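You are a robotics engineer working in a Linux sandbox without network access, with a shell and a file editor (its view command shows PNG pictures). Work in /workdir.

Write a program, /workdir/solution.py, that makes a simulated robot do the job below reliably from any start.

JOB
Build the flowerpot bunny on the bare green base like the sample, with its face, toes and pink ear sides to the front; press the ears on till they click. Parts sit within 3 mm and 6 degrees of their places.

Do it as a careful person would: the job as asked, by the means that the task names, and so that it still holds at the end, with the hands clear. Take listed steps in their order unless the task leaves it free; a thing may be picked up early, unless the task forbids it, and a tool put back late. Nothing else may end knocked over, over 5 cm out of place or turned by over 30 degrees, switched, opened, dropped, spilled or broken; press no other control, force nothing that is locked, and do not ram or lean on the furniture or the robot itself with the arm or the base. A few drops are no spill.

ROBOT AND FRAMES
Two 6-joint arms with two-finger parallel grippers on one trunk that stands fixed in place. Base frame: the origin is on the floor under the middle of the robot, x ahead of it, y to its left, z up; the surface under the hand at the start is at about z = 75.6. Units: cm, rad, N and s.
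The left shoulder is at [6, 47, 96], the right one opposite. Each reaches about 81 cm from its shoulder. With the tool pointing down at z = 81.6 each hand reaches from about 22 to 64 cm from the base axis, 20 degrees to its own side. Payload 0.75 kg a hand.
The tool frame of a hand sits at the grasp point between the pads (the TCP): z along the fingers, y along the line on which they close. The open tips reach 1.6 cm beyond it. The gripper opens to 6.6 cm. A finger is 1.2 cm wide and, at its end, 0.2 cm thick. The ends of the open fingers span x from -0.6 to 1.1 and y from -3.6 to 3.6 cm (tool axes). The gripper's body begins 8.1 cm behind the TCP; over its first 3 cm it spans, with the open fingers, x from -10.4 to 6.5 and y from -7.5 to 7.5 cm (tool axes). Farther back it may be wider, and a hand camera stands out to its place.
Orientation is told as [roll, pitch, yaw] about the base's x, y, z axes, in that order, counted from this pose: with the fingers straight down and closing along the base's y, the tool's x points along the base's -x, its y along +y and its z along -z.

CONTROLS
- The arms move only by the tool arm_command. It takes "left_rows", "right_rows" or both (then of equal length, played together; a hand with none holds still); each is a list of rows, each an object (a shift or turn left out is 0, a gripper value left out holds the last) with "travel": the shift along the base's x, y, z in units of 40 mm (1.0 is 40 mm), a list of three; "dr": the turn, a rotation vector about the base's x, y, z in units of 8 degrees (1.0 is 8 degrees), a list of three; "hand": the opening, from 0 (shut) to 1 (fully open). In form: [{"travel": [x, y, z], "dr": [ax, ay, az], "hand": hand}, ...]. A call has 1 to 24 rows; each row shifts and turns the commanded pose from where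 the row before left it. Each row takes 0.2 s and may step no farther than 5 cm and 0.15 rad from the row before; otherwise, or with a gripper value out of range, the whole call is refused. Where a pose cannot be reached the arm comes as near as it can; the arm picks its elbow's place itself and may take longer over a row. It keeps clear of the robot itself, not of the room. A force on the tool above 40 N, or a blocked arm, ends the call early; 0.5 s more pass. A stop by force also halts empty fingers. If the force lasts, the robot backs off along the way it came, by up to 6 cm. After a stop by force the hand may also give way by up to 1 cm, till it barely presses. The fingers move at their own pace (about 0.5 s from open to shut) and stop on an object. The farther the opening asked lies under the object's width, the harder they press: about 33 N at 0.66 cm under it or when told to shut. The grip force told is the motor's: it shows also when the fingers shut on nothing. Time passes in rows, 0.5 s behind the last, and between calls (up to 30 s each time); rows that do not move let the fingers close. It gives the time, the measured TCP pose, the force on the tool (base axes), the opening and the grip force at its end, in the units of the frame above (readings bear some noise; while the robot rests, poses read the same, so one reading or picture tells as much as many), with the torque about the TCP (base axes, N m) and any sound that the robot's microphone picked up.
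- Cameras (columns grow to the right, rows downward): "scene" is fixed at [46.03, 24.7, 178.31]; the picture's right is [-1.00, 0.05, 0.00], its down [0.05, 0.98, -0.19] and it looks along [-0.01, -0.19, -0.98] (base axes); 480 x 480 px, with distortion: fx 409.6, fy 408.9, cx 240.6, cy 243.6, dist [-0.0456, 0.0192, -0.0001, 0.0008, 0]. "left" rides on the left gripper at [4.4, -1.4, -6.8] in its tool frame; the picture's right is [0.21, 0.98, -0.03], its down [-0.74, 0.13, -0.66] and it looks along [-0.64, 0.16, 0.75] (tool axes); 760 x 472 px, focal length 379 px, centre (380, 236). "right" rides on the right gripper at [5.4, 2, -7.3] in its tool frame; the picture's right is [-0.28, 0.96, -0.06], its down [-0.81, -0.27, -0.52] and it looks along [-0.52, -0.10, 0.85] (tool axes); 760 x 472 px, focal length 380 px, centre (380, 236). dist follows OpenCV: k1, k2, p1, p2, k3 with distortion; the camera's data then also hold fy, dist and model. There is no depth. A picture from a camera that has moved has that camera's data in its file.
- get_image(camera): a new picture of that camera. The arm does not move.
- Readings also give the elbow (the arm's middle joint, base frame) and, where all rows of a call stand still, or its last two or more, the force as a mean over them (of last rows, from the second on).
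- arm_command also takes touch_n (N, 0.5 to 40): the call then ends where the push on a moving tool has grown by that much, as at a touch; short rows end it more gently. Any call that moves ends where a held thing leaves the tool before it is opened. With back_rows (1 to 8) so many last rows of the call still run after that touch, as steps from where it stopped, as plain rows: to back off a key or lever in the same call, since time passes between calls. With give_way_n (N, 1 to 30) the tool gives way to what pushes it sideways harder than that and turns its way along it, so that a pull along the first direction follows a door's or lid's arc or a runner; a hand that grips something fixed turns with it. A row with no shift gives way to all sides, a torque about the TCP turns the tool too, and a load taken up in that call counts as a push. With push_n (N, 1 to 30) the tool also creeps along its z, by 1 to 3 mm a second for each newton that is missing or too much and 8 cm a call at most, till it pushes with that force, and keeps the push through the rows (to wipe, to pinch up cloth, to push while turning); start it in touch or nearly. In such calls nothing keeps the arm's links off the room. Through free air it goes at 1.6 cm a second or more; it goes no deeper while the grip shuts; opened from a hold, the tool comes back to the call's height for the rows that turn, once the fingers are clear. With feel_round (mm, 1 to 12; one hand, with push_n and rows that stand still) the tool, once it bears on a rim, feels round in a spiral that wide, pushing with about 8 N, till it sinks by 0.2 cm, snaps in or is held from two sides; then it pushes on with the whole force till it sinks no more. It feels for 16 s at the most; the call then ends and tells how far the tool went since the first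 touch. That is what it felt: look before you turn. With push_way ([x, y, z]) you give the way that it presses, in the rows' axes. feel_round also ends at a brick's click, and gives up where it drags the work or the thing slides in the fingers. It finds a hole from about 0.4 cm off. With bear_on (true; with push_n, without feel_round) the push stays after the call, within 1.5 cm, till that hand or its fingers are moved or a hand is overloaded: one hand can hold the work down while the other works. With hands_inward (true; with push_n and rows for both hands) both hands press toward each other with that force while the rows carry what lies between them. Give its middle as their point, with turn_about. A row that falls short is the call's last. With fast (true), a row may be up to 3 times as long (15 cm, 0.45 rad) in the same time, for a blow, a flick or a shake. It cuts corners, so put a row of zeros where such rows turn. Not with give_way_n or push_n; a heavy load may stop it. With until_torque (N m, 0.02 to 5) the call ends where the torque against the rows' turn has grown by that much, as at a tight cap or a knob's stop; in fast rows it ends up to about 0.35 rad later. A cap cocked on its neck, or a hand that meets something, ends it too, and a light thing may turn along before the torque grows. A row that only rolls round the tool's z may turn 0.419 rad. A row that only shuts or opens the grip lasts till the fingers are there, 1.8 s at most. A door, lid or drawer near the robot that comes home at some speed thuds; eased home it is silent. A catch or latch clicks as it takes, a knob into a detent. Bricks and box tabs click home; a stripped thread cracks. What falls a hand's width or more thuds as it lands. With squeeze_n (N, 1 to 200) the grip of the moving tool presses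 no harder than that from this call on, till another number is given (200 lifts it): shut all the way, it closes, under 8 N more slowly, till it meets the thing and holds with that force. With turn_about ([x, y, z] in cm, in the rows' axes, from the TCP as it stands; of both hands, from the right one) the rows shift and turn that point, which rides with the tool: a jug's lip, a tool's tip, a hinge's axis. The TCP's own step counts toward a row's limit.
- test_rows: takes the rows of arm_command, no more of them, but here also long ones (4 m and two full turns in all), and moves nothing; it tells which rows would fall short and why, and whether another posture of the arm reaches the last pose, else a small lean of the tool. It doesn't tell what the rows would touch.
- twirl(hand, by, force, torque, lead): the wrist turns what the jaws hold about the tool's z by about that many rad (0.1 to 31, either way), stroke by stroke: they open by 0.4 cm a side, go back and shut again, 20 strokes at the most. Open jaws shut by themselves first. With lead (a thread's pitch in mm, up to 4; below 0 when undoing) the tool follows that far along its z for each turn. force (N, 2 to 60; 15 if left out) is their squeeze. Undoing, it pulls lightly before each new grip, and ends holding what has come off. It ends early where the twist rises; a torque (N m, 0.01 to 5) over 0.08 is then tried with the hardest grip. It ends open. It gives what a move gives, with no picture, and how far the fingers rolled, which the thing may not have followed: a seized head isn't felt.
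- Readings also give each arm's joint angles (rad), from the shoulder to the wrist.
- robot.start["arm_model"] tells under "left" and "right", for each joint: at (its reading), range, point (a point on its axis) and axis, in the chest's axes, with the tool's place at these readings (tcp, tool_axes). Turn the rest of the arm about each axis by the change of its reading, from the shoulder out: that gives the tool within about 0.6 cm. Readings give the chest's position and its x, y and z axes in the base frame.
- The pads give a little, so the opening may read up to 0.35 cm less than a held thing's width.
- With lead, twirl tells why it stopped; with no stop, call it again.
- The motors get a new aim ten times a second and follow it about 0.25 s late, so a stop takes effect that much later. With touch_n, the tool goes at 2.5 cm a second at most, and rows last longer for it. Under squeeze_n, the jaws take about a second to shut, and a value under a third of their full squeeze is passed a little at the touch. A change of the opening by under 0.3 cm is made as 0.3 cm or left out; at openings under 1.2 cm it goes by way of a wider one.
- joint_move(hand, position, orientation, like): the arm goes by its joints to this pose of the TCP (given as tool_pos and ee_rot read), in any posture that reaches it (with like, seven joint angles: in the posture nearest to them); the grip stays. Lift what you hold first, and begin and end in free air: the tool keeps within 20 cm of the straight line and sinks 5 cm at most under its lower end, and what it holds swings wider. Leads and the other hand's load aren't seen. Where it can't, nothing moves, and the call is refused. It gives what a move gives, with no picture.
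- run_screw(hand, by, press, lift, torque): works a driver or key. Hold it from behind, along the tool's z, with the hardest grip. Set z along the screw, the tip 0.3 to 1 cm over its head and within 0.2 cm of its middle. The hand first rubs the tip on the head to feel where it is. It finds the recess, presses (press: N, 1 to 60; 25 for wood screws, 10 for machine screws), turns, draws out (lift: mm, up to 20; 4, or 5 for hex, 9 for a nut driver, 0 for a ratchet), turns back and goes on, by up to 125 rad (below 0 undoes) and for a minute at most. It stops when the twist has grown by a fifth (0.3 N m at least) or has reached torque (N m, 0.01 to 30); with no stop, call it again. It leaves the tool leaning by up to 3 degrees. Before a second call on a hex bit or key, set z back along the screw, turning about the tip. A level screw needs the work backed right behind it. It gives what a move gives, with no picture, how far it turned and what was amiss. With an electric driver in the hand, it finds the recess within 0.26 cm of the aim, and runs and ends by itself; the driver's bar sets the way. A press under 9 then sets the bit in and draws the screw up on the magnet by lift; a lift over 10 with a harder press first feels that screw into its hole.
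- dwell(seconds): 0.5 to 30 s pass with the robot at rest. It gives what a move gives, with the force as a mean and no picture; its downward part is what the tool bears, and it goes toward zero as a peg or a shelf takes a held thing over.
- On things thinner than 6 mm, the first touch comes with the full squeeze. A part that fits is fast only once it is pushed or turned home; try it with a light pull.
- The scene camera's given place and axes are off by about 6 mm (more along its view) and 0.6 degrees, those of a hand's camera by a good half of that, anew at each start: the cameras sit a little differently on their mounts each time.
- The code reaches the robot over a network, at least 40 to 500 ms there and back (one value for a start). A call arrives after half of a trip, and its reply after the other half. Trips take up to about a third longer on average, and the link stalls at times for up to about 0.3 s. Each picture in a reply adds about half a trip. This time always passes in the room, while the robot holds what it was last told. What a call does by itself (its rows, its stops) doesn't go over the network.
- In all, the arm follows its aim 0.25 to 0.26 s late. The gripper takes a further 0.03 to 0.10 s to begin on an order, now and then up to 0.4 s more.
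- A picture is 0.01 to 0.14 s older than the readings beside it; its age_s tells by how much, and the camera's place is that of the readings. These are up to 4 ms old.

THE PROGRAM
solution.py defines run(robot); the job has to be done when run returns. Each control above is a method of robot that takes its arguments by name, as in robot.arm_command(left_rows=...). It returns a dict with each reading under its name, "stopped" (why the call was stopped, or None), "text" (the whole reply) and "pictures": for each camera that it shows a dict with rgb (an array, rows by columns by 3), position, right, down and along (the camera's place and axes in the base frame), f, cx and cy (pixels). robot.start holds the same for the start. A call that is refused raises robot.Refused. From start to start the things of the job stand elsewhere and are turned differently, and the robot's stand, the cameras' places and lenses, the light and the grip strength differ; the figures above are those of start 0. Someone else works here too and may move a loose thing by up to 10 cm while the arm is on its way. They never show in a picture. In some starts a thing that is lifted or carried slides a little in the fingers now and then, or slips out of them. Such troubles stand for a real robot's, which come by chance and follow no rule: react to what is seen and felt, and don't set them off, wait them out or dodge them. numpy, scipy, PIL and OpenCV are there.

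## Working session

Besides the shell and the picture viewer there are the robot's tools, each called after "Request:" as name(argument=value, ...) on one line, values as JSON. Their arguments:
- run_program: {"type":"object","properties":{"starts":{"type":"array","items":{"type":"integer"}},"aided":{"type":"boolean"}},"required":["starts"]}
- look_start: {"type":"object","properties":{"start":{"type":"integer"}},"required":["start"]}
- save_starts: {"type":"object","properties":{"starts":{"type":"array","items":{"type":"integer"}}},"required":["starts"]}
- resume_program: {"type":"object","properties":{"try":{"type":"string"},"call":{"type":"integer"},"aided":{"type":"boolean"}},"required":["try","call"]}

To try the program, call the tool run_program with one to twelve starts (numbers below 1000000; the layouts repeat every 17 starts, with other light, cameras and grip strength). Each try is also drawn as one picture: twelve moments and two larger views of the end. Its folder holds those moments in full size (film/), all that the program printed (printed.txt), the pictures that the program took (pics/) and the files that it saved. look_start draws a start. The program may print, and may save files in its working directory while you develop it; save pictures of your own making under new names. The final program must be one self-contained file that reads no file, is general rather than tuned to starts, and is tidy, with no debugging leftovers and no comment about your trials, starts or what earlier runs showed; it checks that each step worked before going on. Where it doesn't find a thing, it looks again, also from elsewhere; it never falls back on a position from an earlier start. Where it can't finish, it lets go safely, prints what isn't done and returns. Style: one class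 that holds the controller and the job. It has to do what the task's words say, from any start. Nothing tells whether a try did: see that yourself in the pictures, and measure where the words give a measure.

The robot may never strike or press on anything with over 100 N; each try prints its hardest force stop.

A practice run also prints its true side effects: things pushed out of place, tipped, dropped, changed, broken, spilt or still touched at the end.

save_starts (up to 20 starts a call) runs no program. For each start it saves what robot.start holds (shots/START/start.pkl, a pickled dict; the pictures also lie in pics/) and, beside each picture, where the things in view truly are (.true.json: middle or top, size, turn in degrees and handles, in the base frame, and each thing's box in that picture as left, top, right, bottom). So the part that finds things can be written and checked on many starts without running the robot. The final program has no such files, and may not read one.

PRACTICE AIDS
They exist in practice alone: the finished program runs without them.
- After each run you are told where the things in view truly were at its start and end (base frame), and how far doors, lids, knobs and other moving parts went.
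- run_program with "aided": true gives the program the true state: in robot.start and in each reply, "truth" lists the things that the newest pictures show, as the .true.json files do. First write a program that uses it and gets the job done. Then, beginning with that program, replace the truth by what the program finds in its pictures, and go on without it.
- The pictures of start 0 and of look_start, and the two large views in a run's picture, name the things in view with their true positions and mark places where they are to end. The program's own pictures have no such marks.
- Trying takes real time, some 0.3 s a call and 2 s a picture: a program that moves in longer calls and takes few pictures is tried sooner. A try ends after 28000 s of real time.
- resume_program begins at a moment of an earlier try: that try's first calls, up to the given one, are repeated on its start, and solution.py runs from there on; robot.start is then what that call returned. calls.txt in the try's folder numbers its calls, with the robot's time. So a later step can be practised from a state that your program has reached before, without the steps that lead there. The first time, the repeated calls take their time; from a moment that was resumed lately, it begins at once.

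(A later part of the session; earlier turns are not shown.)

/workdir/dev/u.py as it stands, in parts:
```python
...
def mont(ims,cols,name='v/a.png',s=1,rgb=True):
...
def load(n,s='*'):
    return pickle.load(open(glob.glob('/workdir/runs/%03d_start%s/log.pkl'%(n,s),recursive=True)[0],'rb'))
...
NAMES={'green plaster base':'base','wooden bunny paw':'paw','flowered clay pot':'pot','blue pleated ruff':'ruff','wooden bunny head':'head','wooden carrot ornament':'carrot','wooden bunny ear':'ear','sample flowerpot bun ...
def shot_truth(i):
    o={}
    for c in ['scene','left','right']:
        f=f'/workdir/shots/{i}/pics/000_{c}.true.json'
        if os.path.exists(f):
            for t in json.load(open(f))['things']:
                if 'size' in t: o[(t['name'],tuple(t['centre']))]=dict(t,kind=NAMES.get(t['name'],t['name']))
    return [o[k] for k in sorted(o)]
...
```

View /workdir/v/a.png

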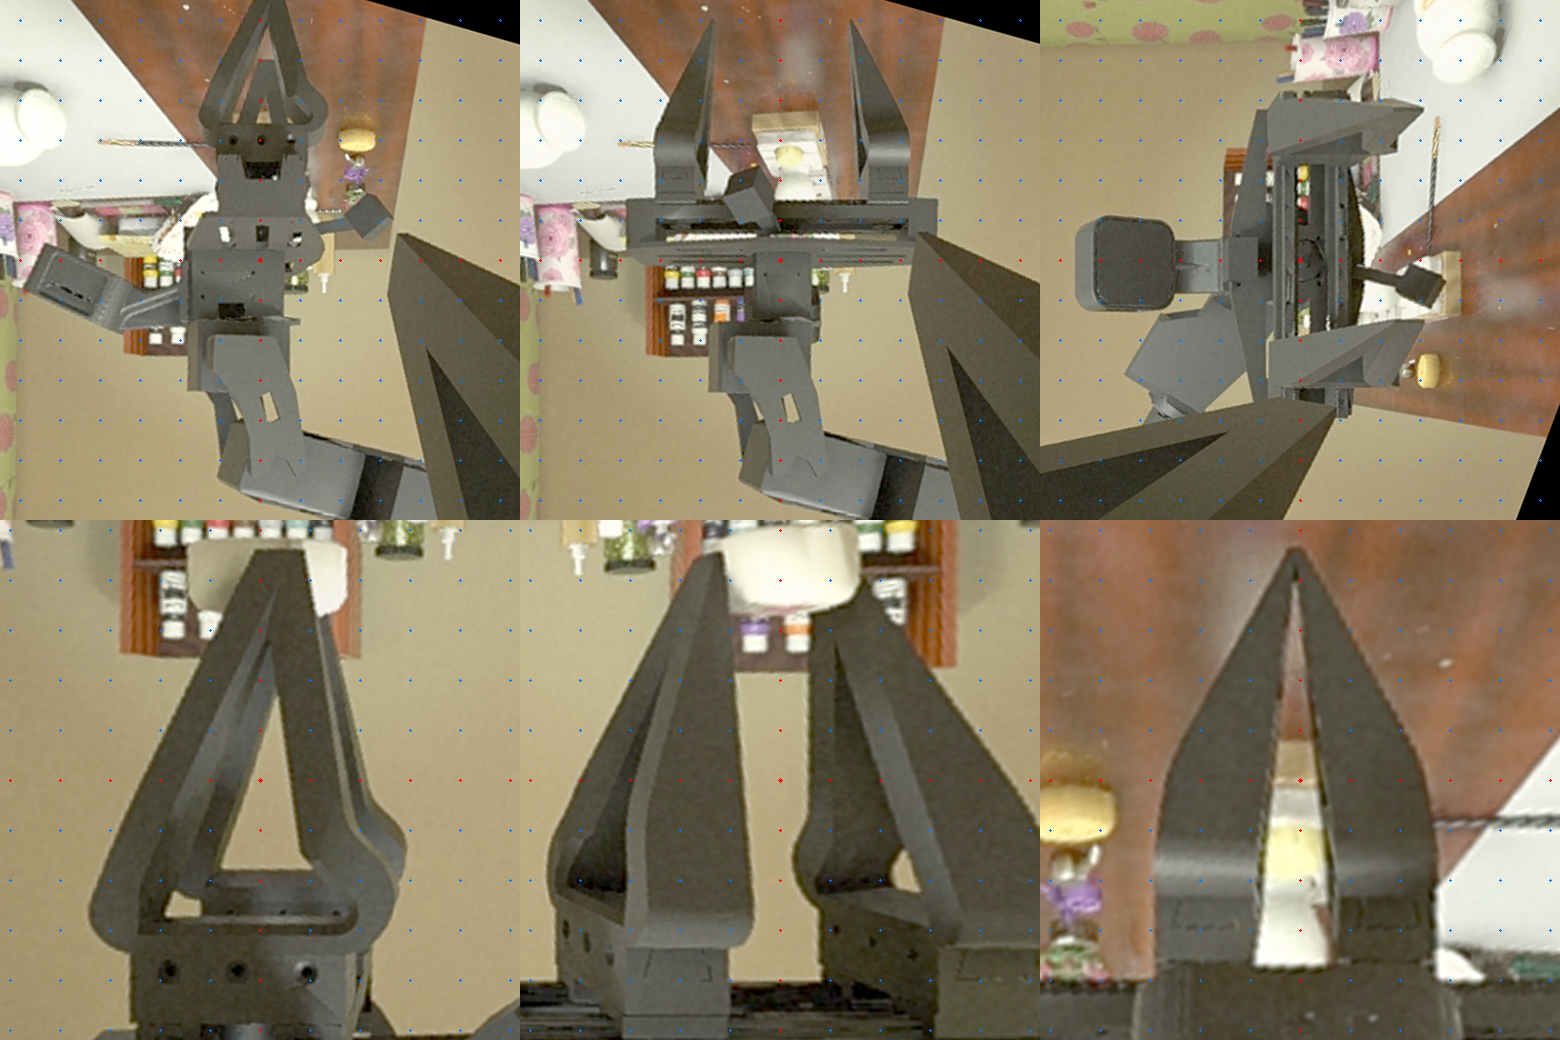

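```bash
cd /workdir && ls dev runs && cat dev/u.py && cat dev/lib0.py
```

```text
dev:
e1.py
kba.py
kba6.pkl
kfit.py
lib0.py
lib1.py
meas.py
sfm.py
sfm4.pkl
sfm6.pkl
u.py

runs:
002_start8
003_start0
004_start0
006_start16
007_start1
007_start7
008_start1
008_start7
009_start3
010_start3
011_start16
012_start16
import numpy as np, cv2, pickle, glob
def mont(ims,cols,name='v/a.png',s=1,rgb=True):
    ims=[cv2.resize(i,None,fx=s,fy=s,interpolation=cv2.INTER_AREA if s<1 else cv2.INTER_CUBIC) if s!=1 else i for i in ims]
    H=max(i.shape[0] for i in ims); W=max(i.shape[1] for i in ims)
    rows=(len(ims)+cols-1)//cols
    o=np.zeros((rows*H,cols*W,3),np.uint8)
    for k,i in enumerate(ims):
        if i.ndim==2: i=np.dstack([i]*3)
        o[k//cols*H:k//cols*H+i.shape[0],k%cols*W:k%cols*W+i.shape[1]]=i
    cv2.imwrite('/workdir/'+name,o[...,::-1] if rgb else o)
def load(n,s='*'):
    return pickle.load(open(glob.glob('/workdir/runs/%03d_start%s/log.pkl'%(n,s),recursive=True)[0],'rb'))
import json, os
NAMES={'green plaster base':'base','wooden bunny paw':'paw','flowered clay pot':'pot','blue pleated ruff':'ruff','wooden bunny head':'head','wooden carrot ornament':'carrot','wooden bunny ear':'ear','sample flowerpot bunny':'sample','drying peg holder':'holder'}
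def shot_truth(i):
    o={}
    for c in ['scene','left','right']:
        f=f'/workdir/shots/{i}/pics/000_{c}.true.json'
        if os.path.exists(f):
            for t in json.load(open(f))['things']:
                if 'size' in t: o[(t['name'],tuple(t['centre']))]=dict(t,kind=NAMES.get(t['name'],t['name']))
    return [o[k] for k in sorted(o)]
def plot(series,size=(420,300),title=''):
    W,H=size; im=np.full((H,W,3),255,np.uint8); cols=[(220,0,0),(0,150,0),(0,0,220),(200,120,0),(150,0,200),(0,160,160)]
    a=np.vstack([np.c_[x,y] for x,y in series]); lo=a.min(0); hi=a.max(0)+1e-9
    for k,(x,y) in enumerate(series):
        p=((np.c_[x,y]-lo)/(hi-lo)*[W-20,-(H-36)]+[10,H-10]).astype(np.int32)
        cv2.polylines(im,[p],False,cols[k%6],1,cv2.LINE_AA)
        for q in p: cv2.circle(im,tuple(map(int,q)),1,cols[k%6],-1)
    cv2.putText(im,'%s x %.3g..%.3g y %.3g..%.3g'%(title,lo[0],hi[0],lo[1],hi[1]),(5,15),0,.45,(0,0,0),1,cv2.LINE_AA)
    return im
import numpy as np, pickle, time, cv2
from scipy.spatial.transform import Rotation as Rot
DOWN=np.diag([-1.,1,-1])
J6=[0,1,3,4,5,6]
def rv(v): return Rot.from_rotvec(v).as_matrix()
def logr(R): return Rot.from_matrix(R).as_rotvec()
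def pose(R=None,p=(0,0,0)):
    T=np.eye(4); T[:3,3]=p
    if R is not None: T[:3,:3]=R
    return T
def inv(T): return pose(T[:3,:3].T,-T[:3,:3].T@T[:3,3])
def rpy(r,p,y): return Rot.from_euler('xyz',[r,p,y]).as_matrix()@DOWN
def tool_of(r,h): return pose(rpy(*r[h+'_ee_rot']),r[h+'_tool_pos'])
def cam_of(p):
    R=np.array([p['right'],p['down'],p['along']]).T
    u,_,vt=np.linalg.svd(R)
    return pose(u@vt,p['position'])
class Kin:
    def __init__(s,start,h):
        m=start['arm_model'][h]
        c=np.array(start['chest position'])
        s.at=np.array(m['at'])[J6]; s.rng=np.array(m['range'])[J6]
        s.pt=np.array(m['point'])[J6]+c; s.ax=np.array(m['axis'])[J6]; s.ax/=np.linalg.norm(s.ax,axis=1)[:,None]
        u,_,vt=np.linalg.svd(np.array(m['tool_axes']).T)
        s.T0=pose(u@vt,np.array(m['tcp'])+c)
    def fk(s,q,full=False):
        T=np.eye(4); P=[];A=[]
        for j in range(6):
            P.append(T[:3,:3]@s.pt[j]+T[:3,3]); A.append(T[:3,:3]@s.ax[j])
            R=cv2.Rodrigues(s.ax[j]*(q[j]-s.at[j]))[0]
            T=T@pose(R,s.pt[j]-R@s.pt[j])
        T=T@s.T0
        return (T,np.array(P),np.array(A)) if full else T
    def jac(s,q):
        T,P,A=s.fk(q,True)
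        return T,np.vstack([np.cross(A,T[:3,3]-P).T,A.T])
    def ik(s,G,q):
        q=np.array(q,float)
        for i in range(60):
            T,J=s.jac(q)
            e=np.r_[G[:3,3]-T[:3,3],logr(G[:3,:3]@T[:3,:3].T)]
            W=np.array([1,1,1,20,20,20.])
            if np.abs(e*W).max()<1e-4: return q
            J=J*W[:,None]
            d=np.linalg.solve(J.T@J+1e-2*np.eye(6),J.T@(e*W))
            q+=d*min(1,0.4/np.abs(d).max())
        return None
    def fitq(s,G,q0):
        q=np.array(q0,float)
        for i in range(8):
            T,J=s.jac(q); W=np.array([1,1,1,50,50,50.])/0.01
            e=np.r_[G[:3,3]-T[:3,3],logr(G[:3,:3]@T[:3,:3].T)]*W; J=J*W[:,None]
            q+=np.linalg.solve(J.T@J+np.eye(6)/0.01**2,J.T@e+(q0-q)/0.01**2)
        return q
    def aik(s,G):
        T,P,A=s.fk(np.zeros(6),True); sg=np.sign(A[0,2])
        w=G[:3,3]-G[:3,2]*(T[2,3]-P[4,2])-P[1]
        a=np.arctan2(w[1],w[0]); r=np.hypot(w[0],w[1]); u=P[2]-P[1]; l1=np.linalg.norm(u); l2=P[4,2]-P[2,2]; b=np.arctan2(u[0],u[2])
        c=(w@w-l1*l1-l2*l2)/(2*l1*l2)
        if abs(c)>0.985: return None
        e=np.arccos(c); q2=np.arctan2(r,w[2])-np.arctan2(l2*np.sin(e),l1+l2*c)-b; q3=e+b
        R=(rv([0,0,a])@rv([0,q2+q3,0])).T@G[:3,:3]
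        q4,q5,q6=Rot.from_matrix(R).as_euler('ZYZ')
        return np.array([a*sg,q2,q3,q4*sg,q5,q6*sg])
    def ok(s,q,m=0.05): return q is not None and (q>s.rng[:,0]+m).all() and (q<s.rng[:,1]-m).all()
class Dev:
    def __init__(s,robot):
        s.r=robot; s.last=robot.start; s.log=[]; s.n=0
        s.kin={h:Kin(robot.start,h) for h in('left','right')}
        s.mount={h:inv(s.kin[h].T0)@cam_of(robot.start['pictures'][h]) for h in s.kin}
        s.cmd={}
        s.log.append(('start',{k:v for k,v in robot.start.items()}))
        for h in s.kin:
            p=np.array(robot.start[h+'_tool_pos'])+[0,0,2]
            s.jm(h,pose(DOWN,p))
    def q(s,h): return np.array(s.last[h+'_joint angles'])[J6]
    def jm(s,h,T):
        s.last=s.r.joint_move(hand=h,position=list(map(float,T[:3,3])),orientation=list(map(float,Rot.from_matrix(T[:3,:3]@DOWN).as_euler('xyz'))))
        s.cmd[h]=T.copy(); s.rec('jm',h)
    def rec(s,tag,h):
        s.log.append((tag,dict(h=h,cmd=s.cmd[h].copy(),r={k:v for k,v in s.last.items() if k not in('pictures',)})))
    def rows(s,h,Ts,**kw):
        grip=kw.pop('grip',None)
        for i in range(0,len(Ts),24):
            rows=[]
            for T in Ts[i:i+24]:
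                C=s.cmd[h]
                rows.append({'travel':list(map(float,(T[:3,3]-C[:3,3])/4)),'dr':list(map(float,logr(T[:3,:3]@C[:3,:3].T)/np.radians(8)))})
                if grip is not None: rows[-1]['hand']=float(grip)
                s.cmd[h]=T.copy()
            s.last=s.r.arm_command(**{h+'_rows':rows},**kw); s.rec('cmd',h)
            if s.last['stopped']: print('stopped',s.last['stopped']); break
        return s.last
    def line(s,h,G,step=3,hold=0,**kw):
        C=s.cmd[h]; w=logr(G[:3,:3]@C[:3,:3].T); d=G[:3,3]-C[:3,3]
        n=max(1,int(np.ceil(max(np.linalg.norm(d)/step,np.linalg.norm(w)/0.14))))
        return s.rows(h,[pose(rv(w*i/n)@C[:3,:3],C[:3,3]+d*i/n) for i in range(1,n+1)]+[G]*hold,**kw)
    def go(s,h,G,**kw):
        k=s.kin[h]; q0=k.aik(s.cmd[h])
        yaw=Rot.from_matrix(G[:3,:3]@DOWN).as_euler('xyz')[2]
        q1=k.aik(G)
        if not k.ok(q1): return None
        n=1
        while True:
            Ts=[k.fk(q0+(q1-q0)*i/n) for i in range(n+1)]
            if all(np.linalg.norm(a[:3,3]-b[:3,3])<4 and np.linalg.norm(logr(a[:3,:3]@b[:3,:3].T))<0.145 for a,b in zip(Ts,Ts[1:])): break
            n+=1
        return s.rows(h,Ts[1:]+[G],**kw)
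    def pic(s,c,tag=''):
        r=s.r.get_image(camera=c); p=dict(r['pictures'][c])
        s.log.append(('pic',dict(c=c,tag=tag,p=p,r={k:v for k,v in s.last.items() if k!='pictures'},truth=r.get('truth'))))
        return p
    def save(s): pickle.dump(s.log,open('log.pkl','wb'))
    def truth(s,name):
        return [t for t in s.r.start['truth'] if name in t['name']]
```

```bash
cd /workdir && cat dev/lib1.py && cat dev/sfm.py && cat dev/kba.py && cat dev/meas.py
```

```text
OFF={'left':np.array([0.0155,0.0028,0.0022,-0.0221,-0.0223,0.0062]),'right':np.array([-0.0102,-0.0009,0.0062,0.0089,0.0088,-0.0558])}
MNT={'left':pose(rv([-.0004,.0002,0]),[.004,-.373,.476]),'right':pose(rv([-.0074,.0047,.0026]),[.228,.3325,.348])}
DB=np.array([4.5,13,6,1.5,2,3])*1e-3
class Fine(Dev):
    def __init__(s,r):
        super().__init__(r); s.bias={h:np.array([0,-.02,-.008,0,-.003,0]) for h in s.kin}; s.sg={h:np.zeros(6) for h in s.kin}
    def qm(s,h):
        k=s.kin[h]; q=s.q(h); G=tool_of(s.last,h); T,J=k.jac(q); W=np.array([100,100,100,2000,2000,2000.])
        e=np.r_[G[:3,3]-T[:3,3],logr(G[:3,:3]@T[:3,:3].T)]*W; J=J*W[:,None]
        return q+np.linalg.solve(J.T@J+np.eye(6)*1700**2,J.T@e)
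    def true(s,h): return s.kin[h].fk(s.qm(h)+OFF[h])
    def to(s,h,G,it=1,tol=.06,lin=False,**kw):
        k=s.kin[h]; qd=k.aik(G)
        if not k.ok(qd): print('unreachable',h,G[:3,3],qd); return
        qd=k.fitq(G,qd)-OFF[h]
        for i in range(it):
            q=s.qm(h); T=s.true(h)
            if i and np.linalg.norm(T[:3,3]-G[:3,3])<tol: break
            n=max(1,int(np.ceil(max(np.abs(qd-q).sum()/.11,np.linalg.norm(T[:3,3]-G[:3,3])/2))))
            w=logr(G[:3,:3]@T[:3,:3].T); Ts=[]; qp=q
            for j in range(1,n+1):
                qq=k.aik(pose(rv(w*j/n)@T[:3,:3],T[:3,3]+(G-T)[:3,3]*j/n))-OFF[h] if lin and j<n else q+(qd-q)*j/n
                s.sg[h]=np.where(np.abs(qq-qp)>7e-4,np.sign(qq-qp),s.sg[h]); qp=qq
                Ts.append(k.fk(qq+s.bias[h]+DB*s.sg[h]))
            s.rows(h,Ts+Ts[-1:]*(n>1),**kw)
            if any('reach' in a for a in s.last):
                print([ (a,b) for a,b in s.last.items() if 'reach' in a]); s.jm(h,k.fk(s.qm(h)+s.bias[h])); return
            s.bias[h]+=np.clip(.7*(qd-s.qm(h)),-.01,.01)
        return (s.true(h)[:3,3]-G[:3,3]).round(2),i
    def grip(s,h,g,**kw): return s.rows(h,[s.cmd[h]]*2,grip=g,**kw)
import sys; sys.path.insert(0,'/workdir/dev')
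from u import *; from lib0 import *
import scipy.sparse as sp, scipy.sparse.linalg as spl
np.set_printoptions(precision=3,suppress=True,linewidth=200)
def Kof(p): return np.array([[p['f'],0,p['cx']],[0,p['f'],p['cy']],[0,0,1.]])
def fmask(P,h):
    G=np.array([x['p']['rgb'].max(2) for x in P if x['c']==h])
    S=np.array([x['p']['rgb'][...,0].astype(int)-x['p']['rgb'][...,2] for x in P if x['c']==h])
    m=(np.percentile(S,80,axis=0)<18)
    return cv2.dilate(m.astype(np.uint8),np.ones((13,13),np.uint8))
def tracks(P,z0):
    masks={h:fmask(P,h) for h in set(x['c'] for x in P)}
    sift=cv2.SIFT_create(2500,contrastThreshold=0.012)
    F=[]
    for x in P:
        p=x['p']; C=cam_of(p); K=Kof(p); s=14
        A=np.array([[1/s,0,15],[0,-1/s,45],[0,0,z0],[0,0,1.]])
        H=K@inv(C)[:3]@A
        g=cv2.GaussianBlur(cv2.cvtColor(p['rgb'],cv2.COLOR_RGB2GRAY),(0,0),0.7)
        w=cv2.warpPerspective(g,H,(80*s,90*s),flags=cv2.WARP_INVERSE_MAP|cv2.INTER_LINEAR,borderMode=cv2.BORDER_REPLICATE)
        m=1-masks[x['c']]; m[:6]=0;m[-6:]=0;m[:,:6]=0;m[:,-6:]=0
        m=cv2.warpPerspective(m,H,(80*s,90*s),flags=cv2.WARP_INVERSE_MAP|cv2.INTER_NEAREST)
        k,d=sift.detectAndCompute(w,m)
        ok=[i for i,a in enumerate(k) if a.size<14]
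        uv=np.array([(*k[i].pt,1) for i in ok])@H.T; d=d[ok]
        d=np.sqrt(d/d.sum(1,keepdims=True))
        fr=uv[:,2]>0
        F.append(((uv[:,:2]/uv[:,2:])[fr],d[fr]))
    par={}
    def find(a):
        while par.setdefault(a,a)!=a: a=par[a]
        return a
    bf=cv2.BFMatcher()
    for i in range(len(P)):
        for j in range(i):
            m=[a for a,b in bf.knnMatch(F[i][1],F[j][1],k=2) if a.distance<0.8*b.distance]
            if len(m)<15: continue
            n=lambda k,u:(u-[P[k]['p']['cx'],P[k]['p']['cy']])/P[k]['p']['f']
            a=n(i,F[i][0][[t.queryIdx for t in m]]); b=n(j,F[j][0][[t.trainIdx for t in m]])
            def gp(k,u):
                C=cam_of(P[k]['p']); r=np.c_[u,np.ones(len(u))]@C[:3,:3].T
                return C[:3,3]+r*((z0-C[2,3])/r[:,2:])
            near=np.linalg.norm(gp(i,a)-gp(j,b),axis=1)<10
            m=[t for t,o in zip(m,near) if o]; a=a[near]; b=b[near]
            if len(m)<15: continue
            E,inl=cv2.findEssentialMat(a,b,np.eye(3),cv2.RANSAC,0.999,1.0/380)
            if inl.sum()<14: continue
            for t,o in zip(m,inl.ravel()):
                if o: par[find((i,t.queryIdx))]=find((j,t.trainIdx))
    T={}
    for a in list(par): T.setdefault(find(a),[]).append(a)
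    obs=[]; n=0
    for t in T.values():
        if len(t)>=3 and len(set(a[0] for a in t))==len(t):
            obs+=[(a[0],n,*F[a[0]][0][a[1]]) for a in t]; n+=1
    return np.array(obs)
def skew(v):
    z=np.zeros(len(v)); return np.stack([z,-v[:,2],v[:,1],v[:,2],z,-v[:,0],-v[:,1],v[:,0],z],1).reshape(-1,3,3)
def ba(P,obs,z0,intr=True):
    ci=obs[:,0].astype(int); pi=obs[:,1].astype(int); uv=obs[:,2:]
    C0=np.array([cam_of(x['p']) for x in P]); C=C0.copy(); n=len(P); m=pi.max()+1
    f=np.array([x['p']['f'] for x in P])[ci]; c=np.array([380,236.]); hi=np.array([x['c']=='right' for x in P]).astype(int)[ci]
    r=np.einsum('nij,nj->ni',C[ci,:3,:3],np.c_[(uv-c)/f[:,None],np.ones(len(uv))])
    g=C[ci,:3,3]+r*((z0-C[ci,2,3])/r[:,2])[:,None]
    X=np.array([np.median(g[pi==k],0) for k in range(m)]); X0=X.copy(); I=np.zeros((2,4))
    for it in range(60):
        sc=max(0.6,20*0.8**it)
        d=X[pi]-C[ci,:3,3]; Rt=C[ci,:3,:3].transpose(0,2,1); Y=np.einsum('nij,nj->ni',Rt,d)
        xy=Y[:,:2]/Y[:,2:]; r2=(xy**2).sum(1,keepdims=True)
        e=xy*f[:,None]*(1+I[hi,:1]+I[hi,3:]*r2)+c+I[hi,1:3]-uv
        w=1/np.sqrt(1+(e**2).sum(1)/sc**2)/0.5
        D=np.zeros((len(e),2,3)); D[:,0,0]=D[:,1,1]=1; D[:,:,2]=-xy; D*=(f/Y[:,2])[:,None,None]
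        JX=D@Rt
        JI=np.zeros((len(e),2,4)); JI[:,:,0]=xy*f[:,None]; JI[:,0,1]=JI[:,1,2]=1; JI[:,:,3]=xy*f[:,None]*r2
        J=np.concatenate([-JX,JX@skew(d),JX,JI],2)*w[:,None,None]
        col=np.concatenate([ci[:,None]*6+np.arange(6),6*n+pi[:,None]*3+np.arange(3),6*n+3*m+hi[:,None]*4+np.arange(4)],1)
        A=sp.csr_matrix((J.ravel(),(np.repeat(np.arange(2*len(e)),13),np.repeat(col,2,0).ravel())),shape=(2*len(e),6*n+3*m+8))
        pe=np.r_[np.c_[C[:,:3,3]-C0[:,:3,3],logr(C[:,:3,:3]@C0[:,:3,:3].transpose(0,2,1))].ravel(),(X-X0).ravel(),I.ravel()]
        pw=1/np.r_[np.tile([2,2,2,.2,.2,.2],n),np.tile([100,100,1 if it<10 else 100],m),np.tile([.03,5,5,.05],2)*(1 if intr and it>20 else 1e-4)]**2
        dx=-spl.spsolve((A.T@A+sp.diags(pw+1e-2)).tocsc(),A.T@(e*w[:,None]).ravel()+pw*pe)
        dc=dx[:6*n].reshape(n,6); C[:,:3,3]+=dc[:,:3]; C[:,:3,:3]=rv(dc[:,3:])@C[:,:3,:3]; X+=dx[6*n:-8].reshape(m,3); I+=dx[-8:].reshape(2,4)
    en=np.linalg.norm(e,axis=1)
    print('obs',len(e),'med',np.median(en),'intr',I, np.bincount(ci[en<1]))
    return C,X,en
if __name__=='__main__':
    n=int(sys.argv[1]); L=load(n); st=L[0][1]; z0=st['truth'][0]['foot_top_z'][0]
    P=[x for t,x in L if t=='pic' and x['c']!='scene']
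    obs=tracks(P,z0); C,X,en=ba(P,obs,z0)
    pickle.dump((obs,C,X,en),open(f'/workdir/dev/sfm{n}.pkl','wb'))
    for x,c in zip(P,C):
        c0=cam_of(x['p']); h=x['c']
        print(h[0],np.array(x['r'][h+'_joint angles'])[J6],c[:3,3]-c0[:3,3],np.degrees(logr(c[:3,:3]@c0[:3,:3].T)))
    w=np.ones(len(X))
    A=np.c_[X[:,:2]-[48,0],np.ones(len(X))]
    for s in np.geomspace(2,0.05,30):
        k=np.linalg.lstsq(A*w[:,None],X[:,2]*w,rcond=None)[0]; w=1/(1+((A@k-X[:,2])/s)**2)
    print('plane',np.degrees(k[:2]),k[2],(w>.5).mean())
import sys; sys.path.insert(0,'/workdir/dev')
from sfm import *
n=int(sys.argv[1]); L=load(n); st=L[0][1]
P=[];CM=[];cm={}
for t,x in L:
    if t in('cmd','jm'): cm[x['h']]=x['cmd']
    if t=='pic' and x['c']!='scene': P.append(x); CM.append(cm[x['c']])
obs,C,X0,en=pickle.load(open(f'/workdir/dev/sfm{n}.pkl','rb'))
obs=obs[en<1.2]; cnt=np.bincount(obs[:,1].astype(int),minlength=len(X0)); obs=obs[(cnt>=3)[obs[:,1].astype(int)]]
H=['left','right']; kin=[Kin(st,h) for h in H]; M=[inv(k.T0)@cam_of(st['pictures'][h]) for k,h in zip(kin,H)]
ha=np.array([H.index(x['c']) for x in P])
Q=np.array([kin[a].fitq(cam_of(x['p'])@inv(M[a]),np.array(x['r'][x['c']+'_joint angles'])[J6]) for a,x in zip(ha,P)])
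QC=np.array([kin[a].fitq(c,q) for a,c,q in zip(ha,CM,Q)])
def grav(k,q):
    T,Pt,A=k.fk(q,True)
    ms=[(1,0.8,(Pt[1]+Pt[2])/2),(2,0.75,(Pt[2]+Pt[4])/2),(5,0.9,T[:3,3]-T[:3,2]*11-T[:3,0]*1)]
    return np.array([sum(m*9.8*A[j]@np.cross(p-Pt[j],[0,0,-1])/100 for l,m,p in ms if l>=j) for j in range(6)])
G=np.array([grav(kin[a],q) for a,q in zip(ha,Q)])
Qm=np.array([Q[ha==a].mean(0) for a in(0,1)])
names=['off']*6+['flex']*6+['mount']*6+['base']*6+['gain']*6+['lag']*6+['intr']*3; NP=len(names)
def cam(i,x,dq):
    a=ha[i]; S=pose(None,kin[a].pt[1])
    return S@pose(rv(x[21:24]),x[18:21])@inv(S)@kin[a].fk(Q[i]+dq+x[:6]+x[6:12]*G[i]+x[24:30]*(Q[i]-Qm[a])+x[30:36]*(QC[i]-Q[i]))@M[a]@pose(rv(x[15:18]),x[12:15])
ci=obs[:,0].astype(int); pi=obs[:,1].astype(int); uv=obs[:,2:]; f=np.array([x['p']['f'] for x in P])[ci]; hi=ha[ci]; N=len(P); m=len(X0)
def solve(use,sq,init=None):
    x=np.zeros((2,NP)); dq=np.zeros((N,6)); X=X0.copy()
    if init: x,dq,X=[a.copy() for a in init[:3]]
    sg=np.r_[[.06]*6,[.03]*6,[.3]*3,[.006]*3,[.5]*3,[.01]*3,[.05]*6,[1]*6,.01,3,3]*[1 if a in use else 1e-5 for a in names]
    for it in range(8 if init else 14):
        Cs=np.array([cam(i,x[ha[i]],dq[i]) for i in range(N)])
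        if it%4==0:
            JC=np.zeros((N,6,NP))
            for i in range(N):
                for k in list(range(6))+list(range(12,24)):
                    y=x[ha[i]].copy(); y[k]+=1e-5; T=cam(i,y,dq[i]); R=T[:3,:3]@Cs[i,:3,:3].T
                    JC[i,:,k]=np.r_[T[:3,3]-Cs[i,:3,3],R[2,1],R[0,2],R[1,0]]/1e-5
                JC[i,:,6:12]=JC[i,:,:6]*G[i]; JC[i,:,24:30]=JC[i,:,:6]*(Q[i]-Qm[ha[i]]); JC[i,:,30:36]=JC[i,:,:6]*(QC[i]-Q[i])
        d=X[pi]-Cs[ci,:3,3]; Rt=Cs[ci,:3,:3].transpose(0,2,1); Y=np.einsum('nij,nj->ni',Rt,d); xy=Y[:,:2]/Y[:,2:]
        e=xy*f[:,None]*(1+x[hi,-3:-2])+[380,236]+x[hi,-2:]-uv
        sc=0.6 if init else max(.6,30*.5**it)
        w=1/np.sqrt(1+(e**2).sum(1)/sc**2)/0.3
        D=np.zeros((len(e),2,3)); D[:,0,0]=D[:,1,1]=1; D[:,:,2]=-xy; D*=(f/Y[:,2])[:,None,None]; JX=D@Rt
        Jp=np.concatenate([-JX,JX@skew(d)],2)@JC[ci]; Jp[:,:,-3]=xy*f[:,None]; Jp[:,0,-2]=Jp[:,1,-1]=1
        J=np.concatenate([Jp,Jp[:,:,:6],JX],2)*w[:,None,None]
        col=np.concatenate([hi[:,None]*NP+np.arange(NP),2*NP+ci[:,None]*6+np.arange(6),2*NP+6*N+pi[:,None]*3+np.arange(3)],1)
        A=sp.csr_matrix((J.ravel(),(np.repeat(np.arange(2*len(e)),NP+9),np.repeat(col,2,0).ravel())),shape=(2*len(e),2*NP+6*N+3*m))
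        pe=np.r_[x.ravel(),dq.ravel(),0*X.ravel()]; pw=1/np.r_[sg,sg,[sq]*6*N,[30]*3*m]**2
        dx=-spl.spsolve((A.T@A+sp.diags(pw)).tocsc(),A.T@(e*w[:,None]).ravel()+pw*pe)
        x+=dx[:2*NP].reshape(2,-1); dq+=dx[2*NP:2*NP+6*N].reshape(N,6); X+=dx[2*NP+6*N:].reshape(m,3)
    print(use,'cost',(np.log1p((e**2).sum(1)/.36)*4).sum().round(),(pw*pe**2).sum().round(),'med',np.median(np.linalg.norm(e,axis=1)).round(3),'dq mrad',dq[ha==0].std(0)*1e3,dq[ha==1].std(0)*1e3)
    for a in(0,1): print('   ',*['%s %s'%(u,x[a][[b==u for b in names]].round(4)) for u in use])
    return x,dq,X,Cs
np.set_printoptions(precision=4)
b=['off','mount','intr']
r=solve(b,.001)
for ex in(['flex'],['flex','base'],['flex','gain'],['flex','lag']): r2=solve(b+ex,.001,r)
pickle.dump((r2,Q,QC,G,ha),open(f'/workdir/dev/kba{n}.pkl','wb'))
import sys; sys.path.insert(0,'/workdir/dev')
from u import *; from lib0 import *
exec(open('/workdir/dev/lib1.py').read())
np.set_printoptions(precision=3,suppress=True,linewidth=200)
def views(n):
    L=load(n); st=L[0][1]; kin={h:Kin(st,h) for h in OFF}; M={h:inv(kin[h].T0)@cam_of(st['pictures'][h]) for h in kin}; o=[]
    for t,x in L:
        if t=='pic' and x['c']!='scene':
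            h=x['c']; T={}
            for g in kin:
                f=Fine.__new__(Fine); f.kin=kin; f.last=x['r']; T[g]=f.true(g)
            q=kin[h].fitq(cam_of(x['p'])@inv(M[h]),np.array(x['r'][h+'_joint angles'])[J6]); T[h]=kin[h].fk(q+OFF[h])
            o.append(dict(rgb=x['p']['rgb'],C=T[h]@M[h]@MNT[h],f=x['p']['f'],T=T,tag=x['tag'],h=h,r=x['r']))
    return o,st
def rect(v,T,o,ex,ey,half,px=400,grid=.5,label=''):
    hx,hy=half if np.ndim(half) else (half,half); s=px/2/max(hx,hy); W,H=int(2*hx*s),int(2*hy*s)
    ex,ey,o=[np.array(a,float) for a in(ex,ey,o)]
    A=np.vstack([np.c_[ex/s,-ey/s,o-ex*hx+ey*hy],[0,0,1]])
    K=np.array([[v['f'],0,379.5],[0,v['f'],235.5],[0,0,1]])
    im=cv2.warpPerspective(v['rgb'],K@(inv(v['C'])@T)[:3]@A,(W,H),flags=cv2.WARP_INVERSE_MAP|cv2.INTER_CUBIC)
    for x in np.arange(-20,20.1,grid):
        for y in np.arange(-20,20.1,grid):
            cv2.circle(im,(int(round((x+hx)*s)),int(round((hy-y)*s))),2 if abs(x)+abs(y)<1e-6 else 1,(255,0,0) if abs(x*y)<1e-6 else (0,120,255),-1)
    return cv2.putText(im,label,(4,14),0,.5,(255,0,255),1)
def obj(x,y,yaw,z=76.7): return pose(rv([0,0,np.radians(yaw)]),[x,y,z])
X,Y,Z=np.eye(3)
def held(V,name,T0):
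    s=[v for v in V if v['tag']==name+' shut'][0]; G=inv(s['T']['left'])@T0; G[1,3]=0
    return [(v,v['T']['left']@G) for v in V if v['tag'] in(name+' lifted',name+' show')]
```

View /workdir/start0/pics/000_scene.png

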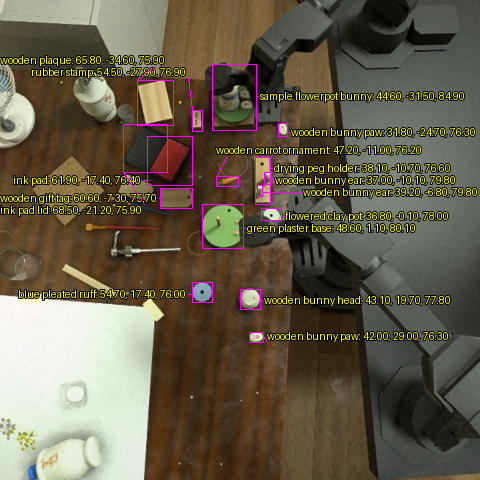

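```bash
cd /workdir && cat > /tmp/a.py <<'E'
import sys; sys.path.insert(0,'dev')
from u import *
for i in range(17):
    T={}
    for j in (i,i+17):
        for t in shot_truth(j):
            T.setdefault(j,[]).append(t)
    j=max(T,key=lambda k:len(T[k]))
    print(j,' '.join('%s(%.0f,%.0f,%.0f)'%(t['kind'][:4],*t['centre'][:2],t['yaw']) for t in T[j] if t['kind'] in NAMES.values()))
print(shot_truth(0)[0])
L=load(6)
P=[x for t,x in L if t=='pic' and x['c']!='scene']
mont([P[i]['p']['rgb'] for i in (10,20,30,40,50,60)],2,s=1)
E
python3 /tmp/a.py
```

```text
0 ruff(55,17,77) hold(38,-11,-92) pot(37,-0,-89) base(49,1,-101) samp(45,-32,-89) ear(37,-10,121) ear(39,-7,-100) head(43,20,-172) paw(32,-25,-180) paw(42,29,95) carr(47,-11,110)
18 ruff(59,28,-30) hold(50,-14,-105) pot(63,12,-63) base(54,2,-99) samp(53,-32,-91) ear(49,-14,-169) ear(50,-9,29) head(41,-2,-141) paw(46,12,-82) paw(51,20,127) carr(59,-12,86)
2 ruff(38,10,-15) hold(39,-13,-113) pot(45,22,62) base(47,2,-108) samp(42,-29,-103) ear(39,-14,91) ear(42,-9,-3) head(55,17,139) paw(33,-7,171) paw(45,14,-131) carr(47,-10,172)
20 ruff(46,24,-148) hold(35,-14,-97) pot(43,13,-62) base(46,-5,-79) samp(46,-36,-94) ear(35,-17,-64) ear(35,-9,45) head(53,5,-47) paw(42,-17,36) paw(58,21,-42) carr(50,-17,-88)
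4 ruff(63,12,-166) hold(48,-25,-75) pot(58,-1,-100) base(52,-9,-125) samp(48,-41,-103) ear(45,-20,106) ear(46,-26,99) head(47,16,129) paw(43,-11,-180) paw(45,-2,-32) carr(49,-32,123)
5 ruff(49,7,52) hold(44,-20,-87) pot(63,9,-5) base(54,-5,-100) samp(53,-37,-110) ear(43,-15,-30) ear(44,-22,52) head(61,16,-66) paw(38,-22,-48) paw(57,-21,-113) carr(39,-7,-103)
6 ruff(48,11,179) hold(34,-24,-92) pot(39,6,62) base(45,-12,11) samp(41,-44,-97) ear(33,-20,-17) ear(34,-25,-101) head(47,4,-126) paw(40,-24,-103) paw(55,10,155) carr(48,-25,11)
7 ruff(50,11,96) hold(46,-30,-92) pot(45,-0,-125) base(54,-13,-103) samp(48,-48,-99) ear(46,-28,-177) ear(47,-31,-45) head(61,-5,-70) paw(40,-25,-171) paw(43,9,149) carr(43,-18,166)
8 ruff(35,2,-52) hold(40,-13,-82) pot(42,15,-13) base(46,5,-87) samp(49,-28,-85) ear(38,-10,-16) ear(39,-14,-123) head(35,10,127) paw(32,31,-70) paw(44,-8,-129) carr(33,-9,13)
9 ruff(49,6,179) hold(46,-20,-95) pot(56,14,95) base(48,-4,-89) samp(54,-36,-90) ear(46,-20,-36) ear(47,-16,-71) head(36,5,71) paw(36,14,114) paw(42,22,105) carr(36,-13,122)
10 ruff(34,12,27) hold(34,-15,-86) pot(44,13,16) base(44,-14,-174) samp(43,-38,-91) ear(33,-10,-175) ear(35,-16,-114) head(40,0,-129) paw(29,10,-143) paw(42,23,39) carr(33,-0,-29)
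11 ruff(46,36,178) hold(44,-16,-96) pot(56,13,-63) base(50,2,-87) samp(54,-29,-82) ear(45,-15,-157) ear(46,-12,-64) head(42,20,87) paw(38,3,-25) paw(56,20,-173) carr(57,-17,-13)
12 ruff(43,20,-138) hold(46,-10,-48) pot(38,39,26) base(51,12,89) samp(56,-22,-81) ear(42,-6,-97) ear(46,-8,122) head(53,24,24) paw(50,32,-90) paw(57,-5,-3) carr(45,-20,15)
13 ruff(48,-22,-47) hold(50,-8,-74) pot(52,24,-104) base(55,5,-62) samp(63,-23,-85) ear(47,-5,93) ear(49,-10,6) head(45,21,-10) paw(44,10,38) paw(48,32,-126) carr(57,-10,-163)
14 ruff(56,24,-106) hold(44,-20,-131) pot(58,11,179) base(47,-2,-90) samp(43,-34,-96) ear(44,-22,26) ear(46,-17,122) head(40,15,-16) paw(35,-3,-23) paw(49,11,-106) carr(34,-22,-168)
15 ruff(48,16,36) hold(42,-13,-110) pot(53,24,58) base(46,3,-72) samp(55,-24,-82) ear(42,-13,-175) ear(43,-10,21) head(40,24,-164) paw(40,38,29) paw(56,-2,156) carr(56,-14,61)
16 ruff(44,-9,85) hold(34,-4,-109) pot(37,37,-13) base(46,12,-86) samp(40,-21,-96) ear(36,-4,54) ear(36,-0,-88) head(46,24,180) paw(32,4,-118) paw(32,9,-126) carr(46,1,49)
{'name': 'blue pleated ruff', 'centre': [54.7, 17.4, 76.0], 'size': [4.8, 4.8, 0.9], 'yaw': 77.0, 'tilt': 0, 'foot_top_z': [75.6, 76.4], 'kind': 'ruff'}
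```

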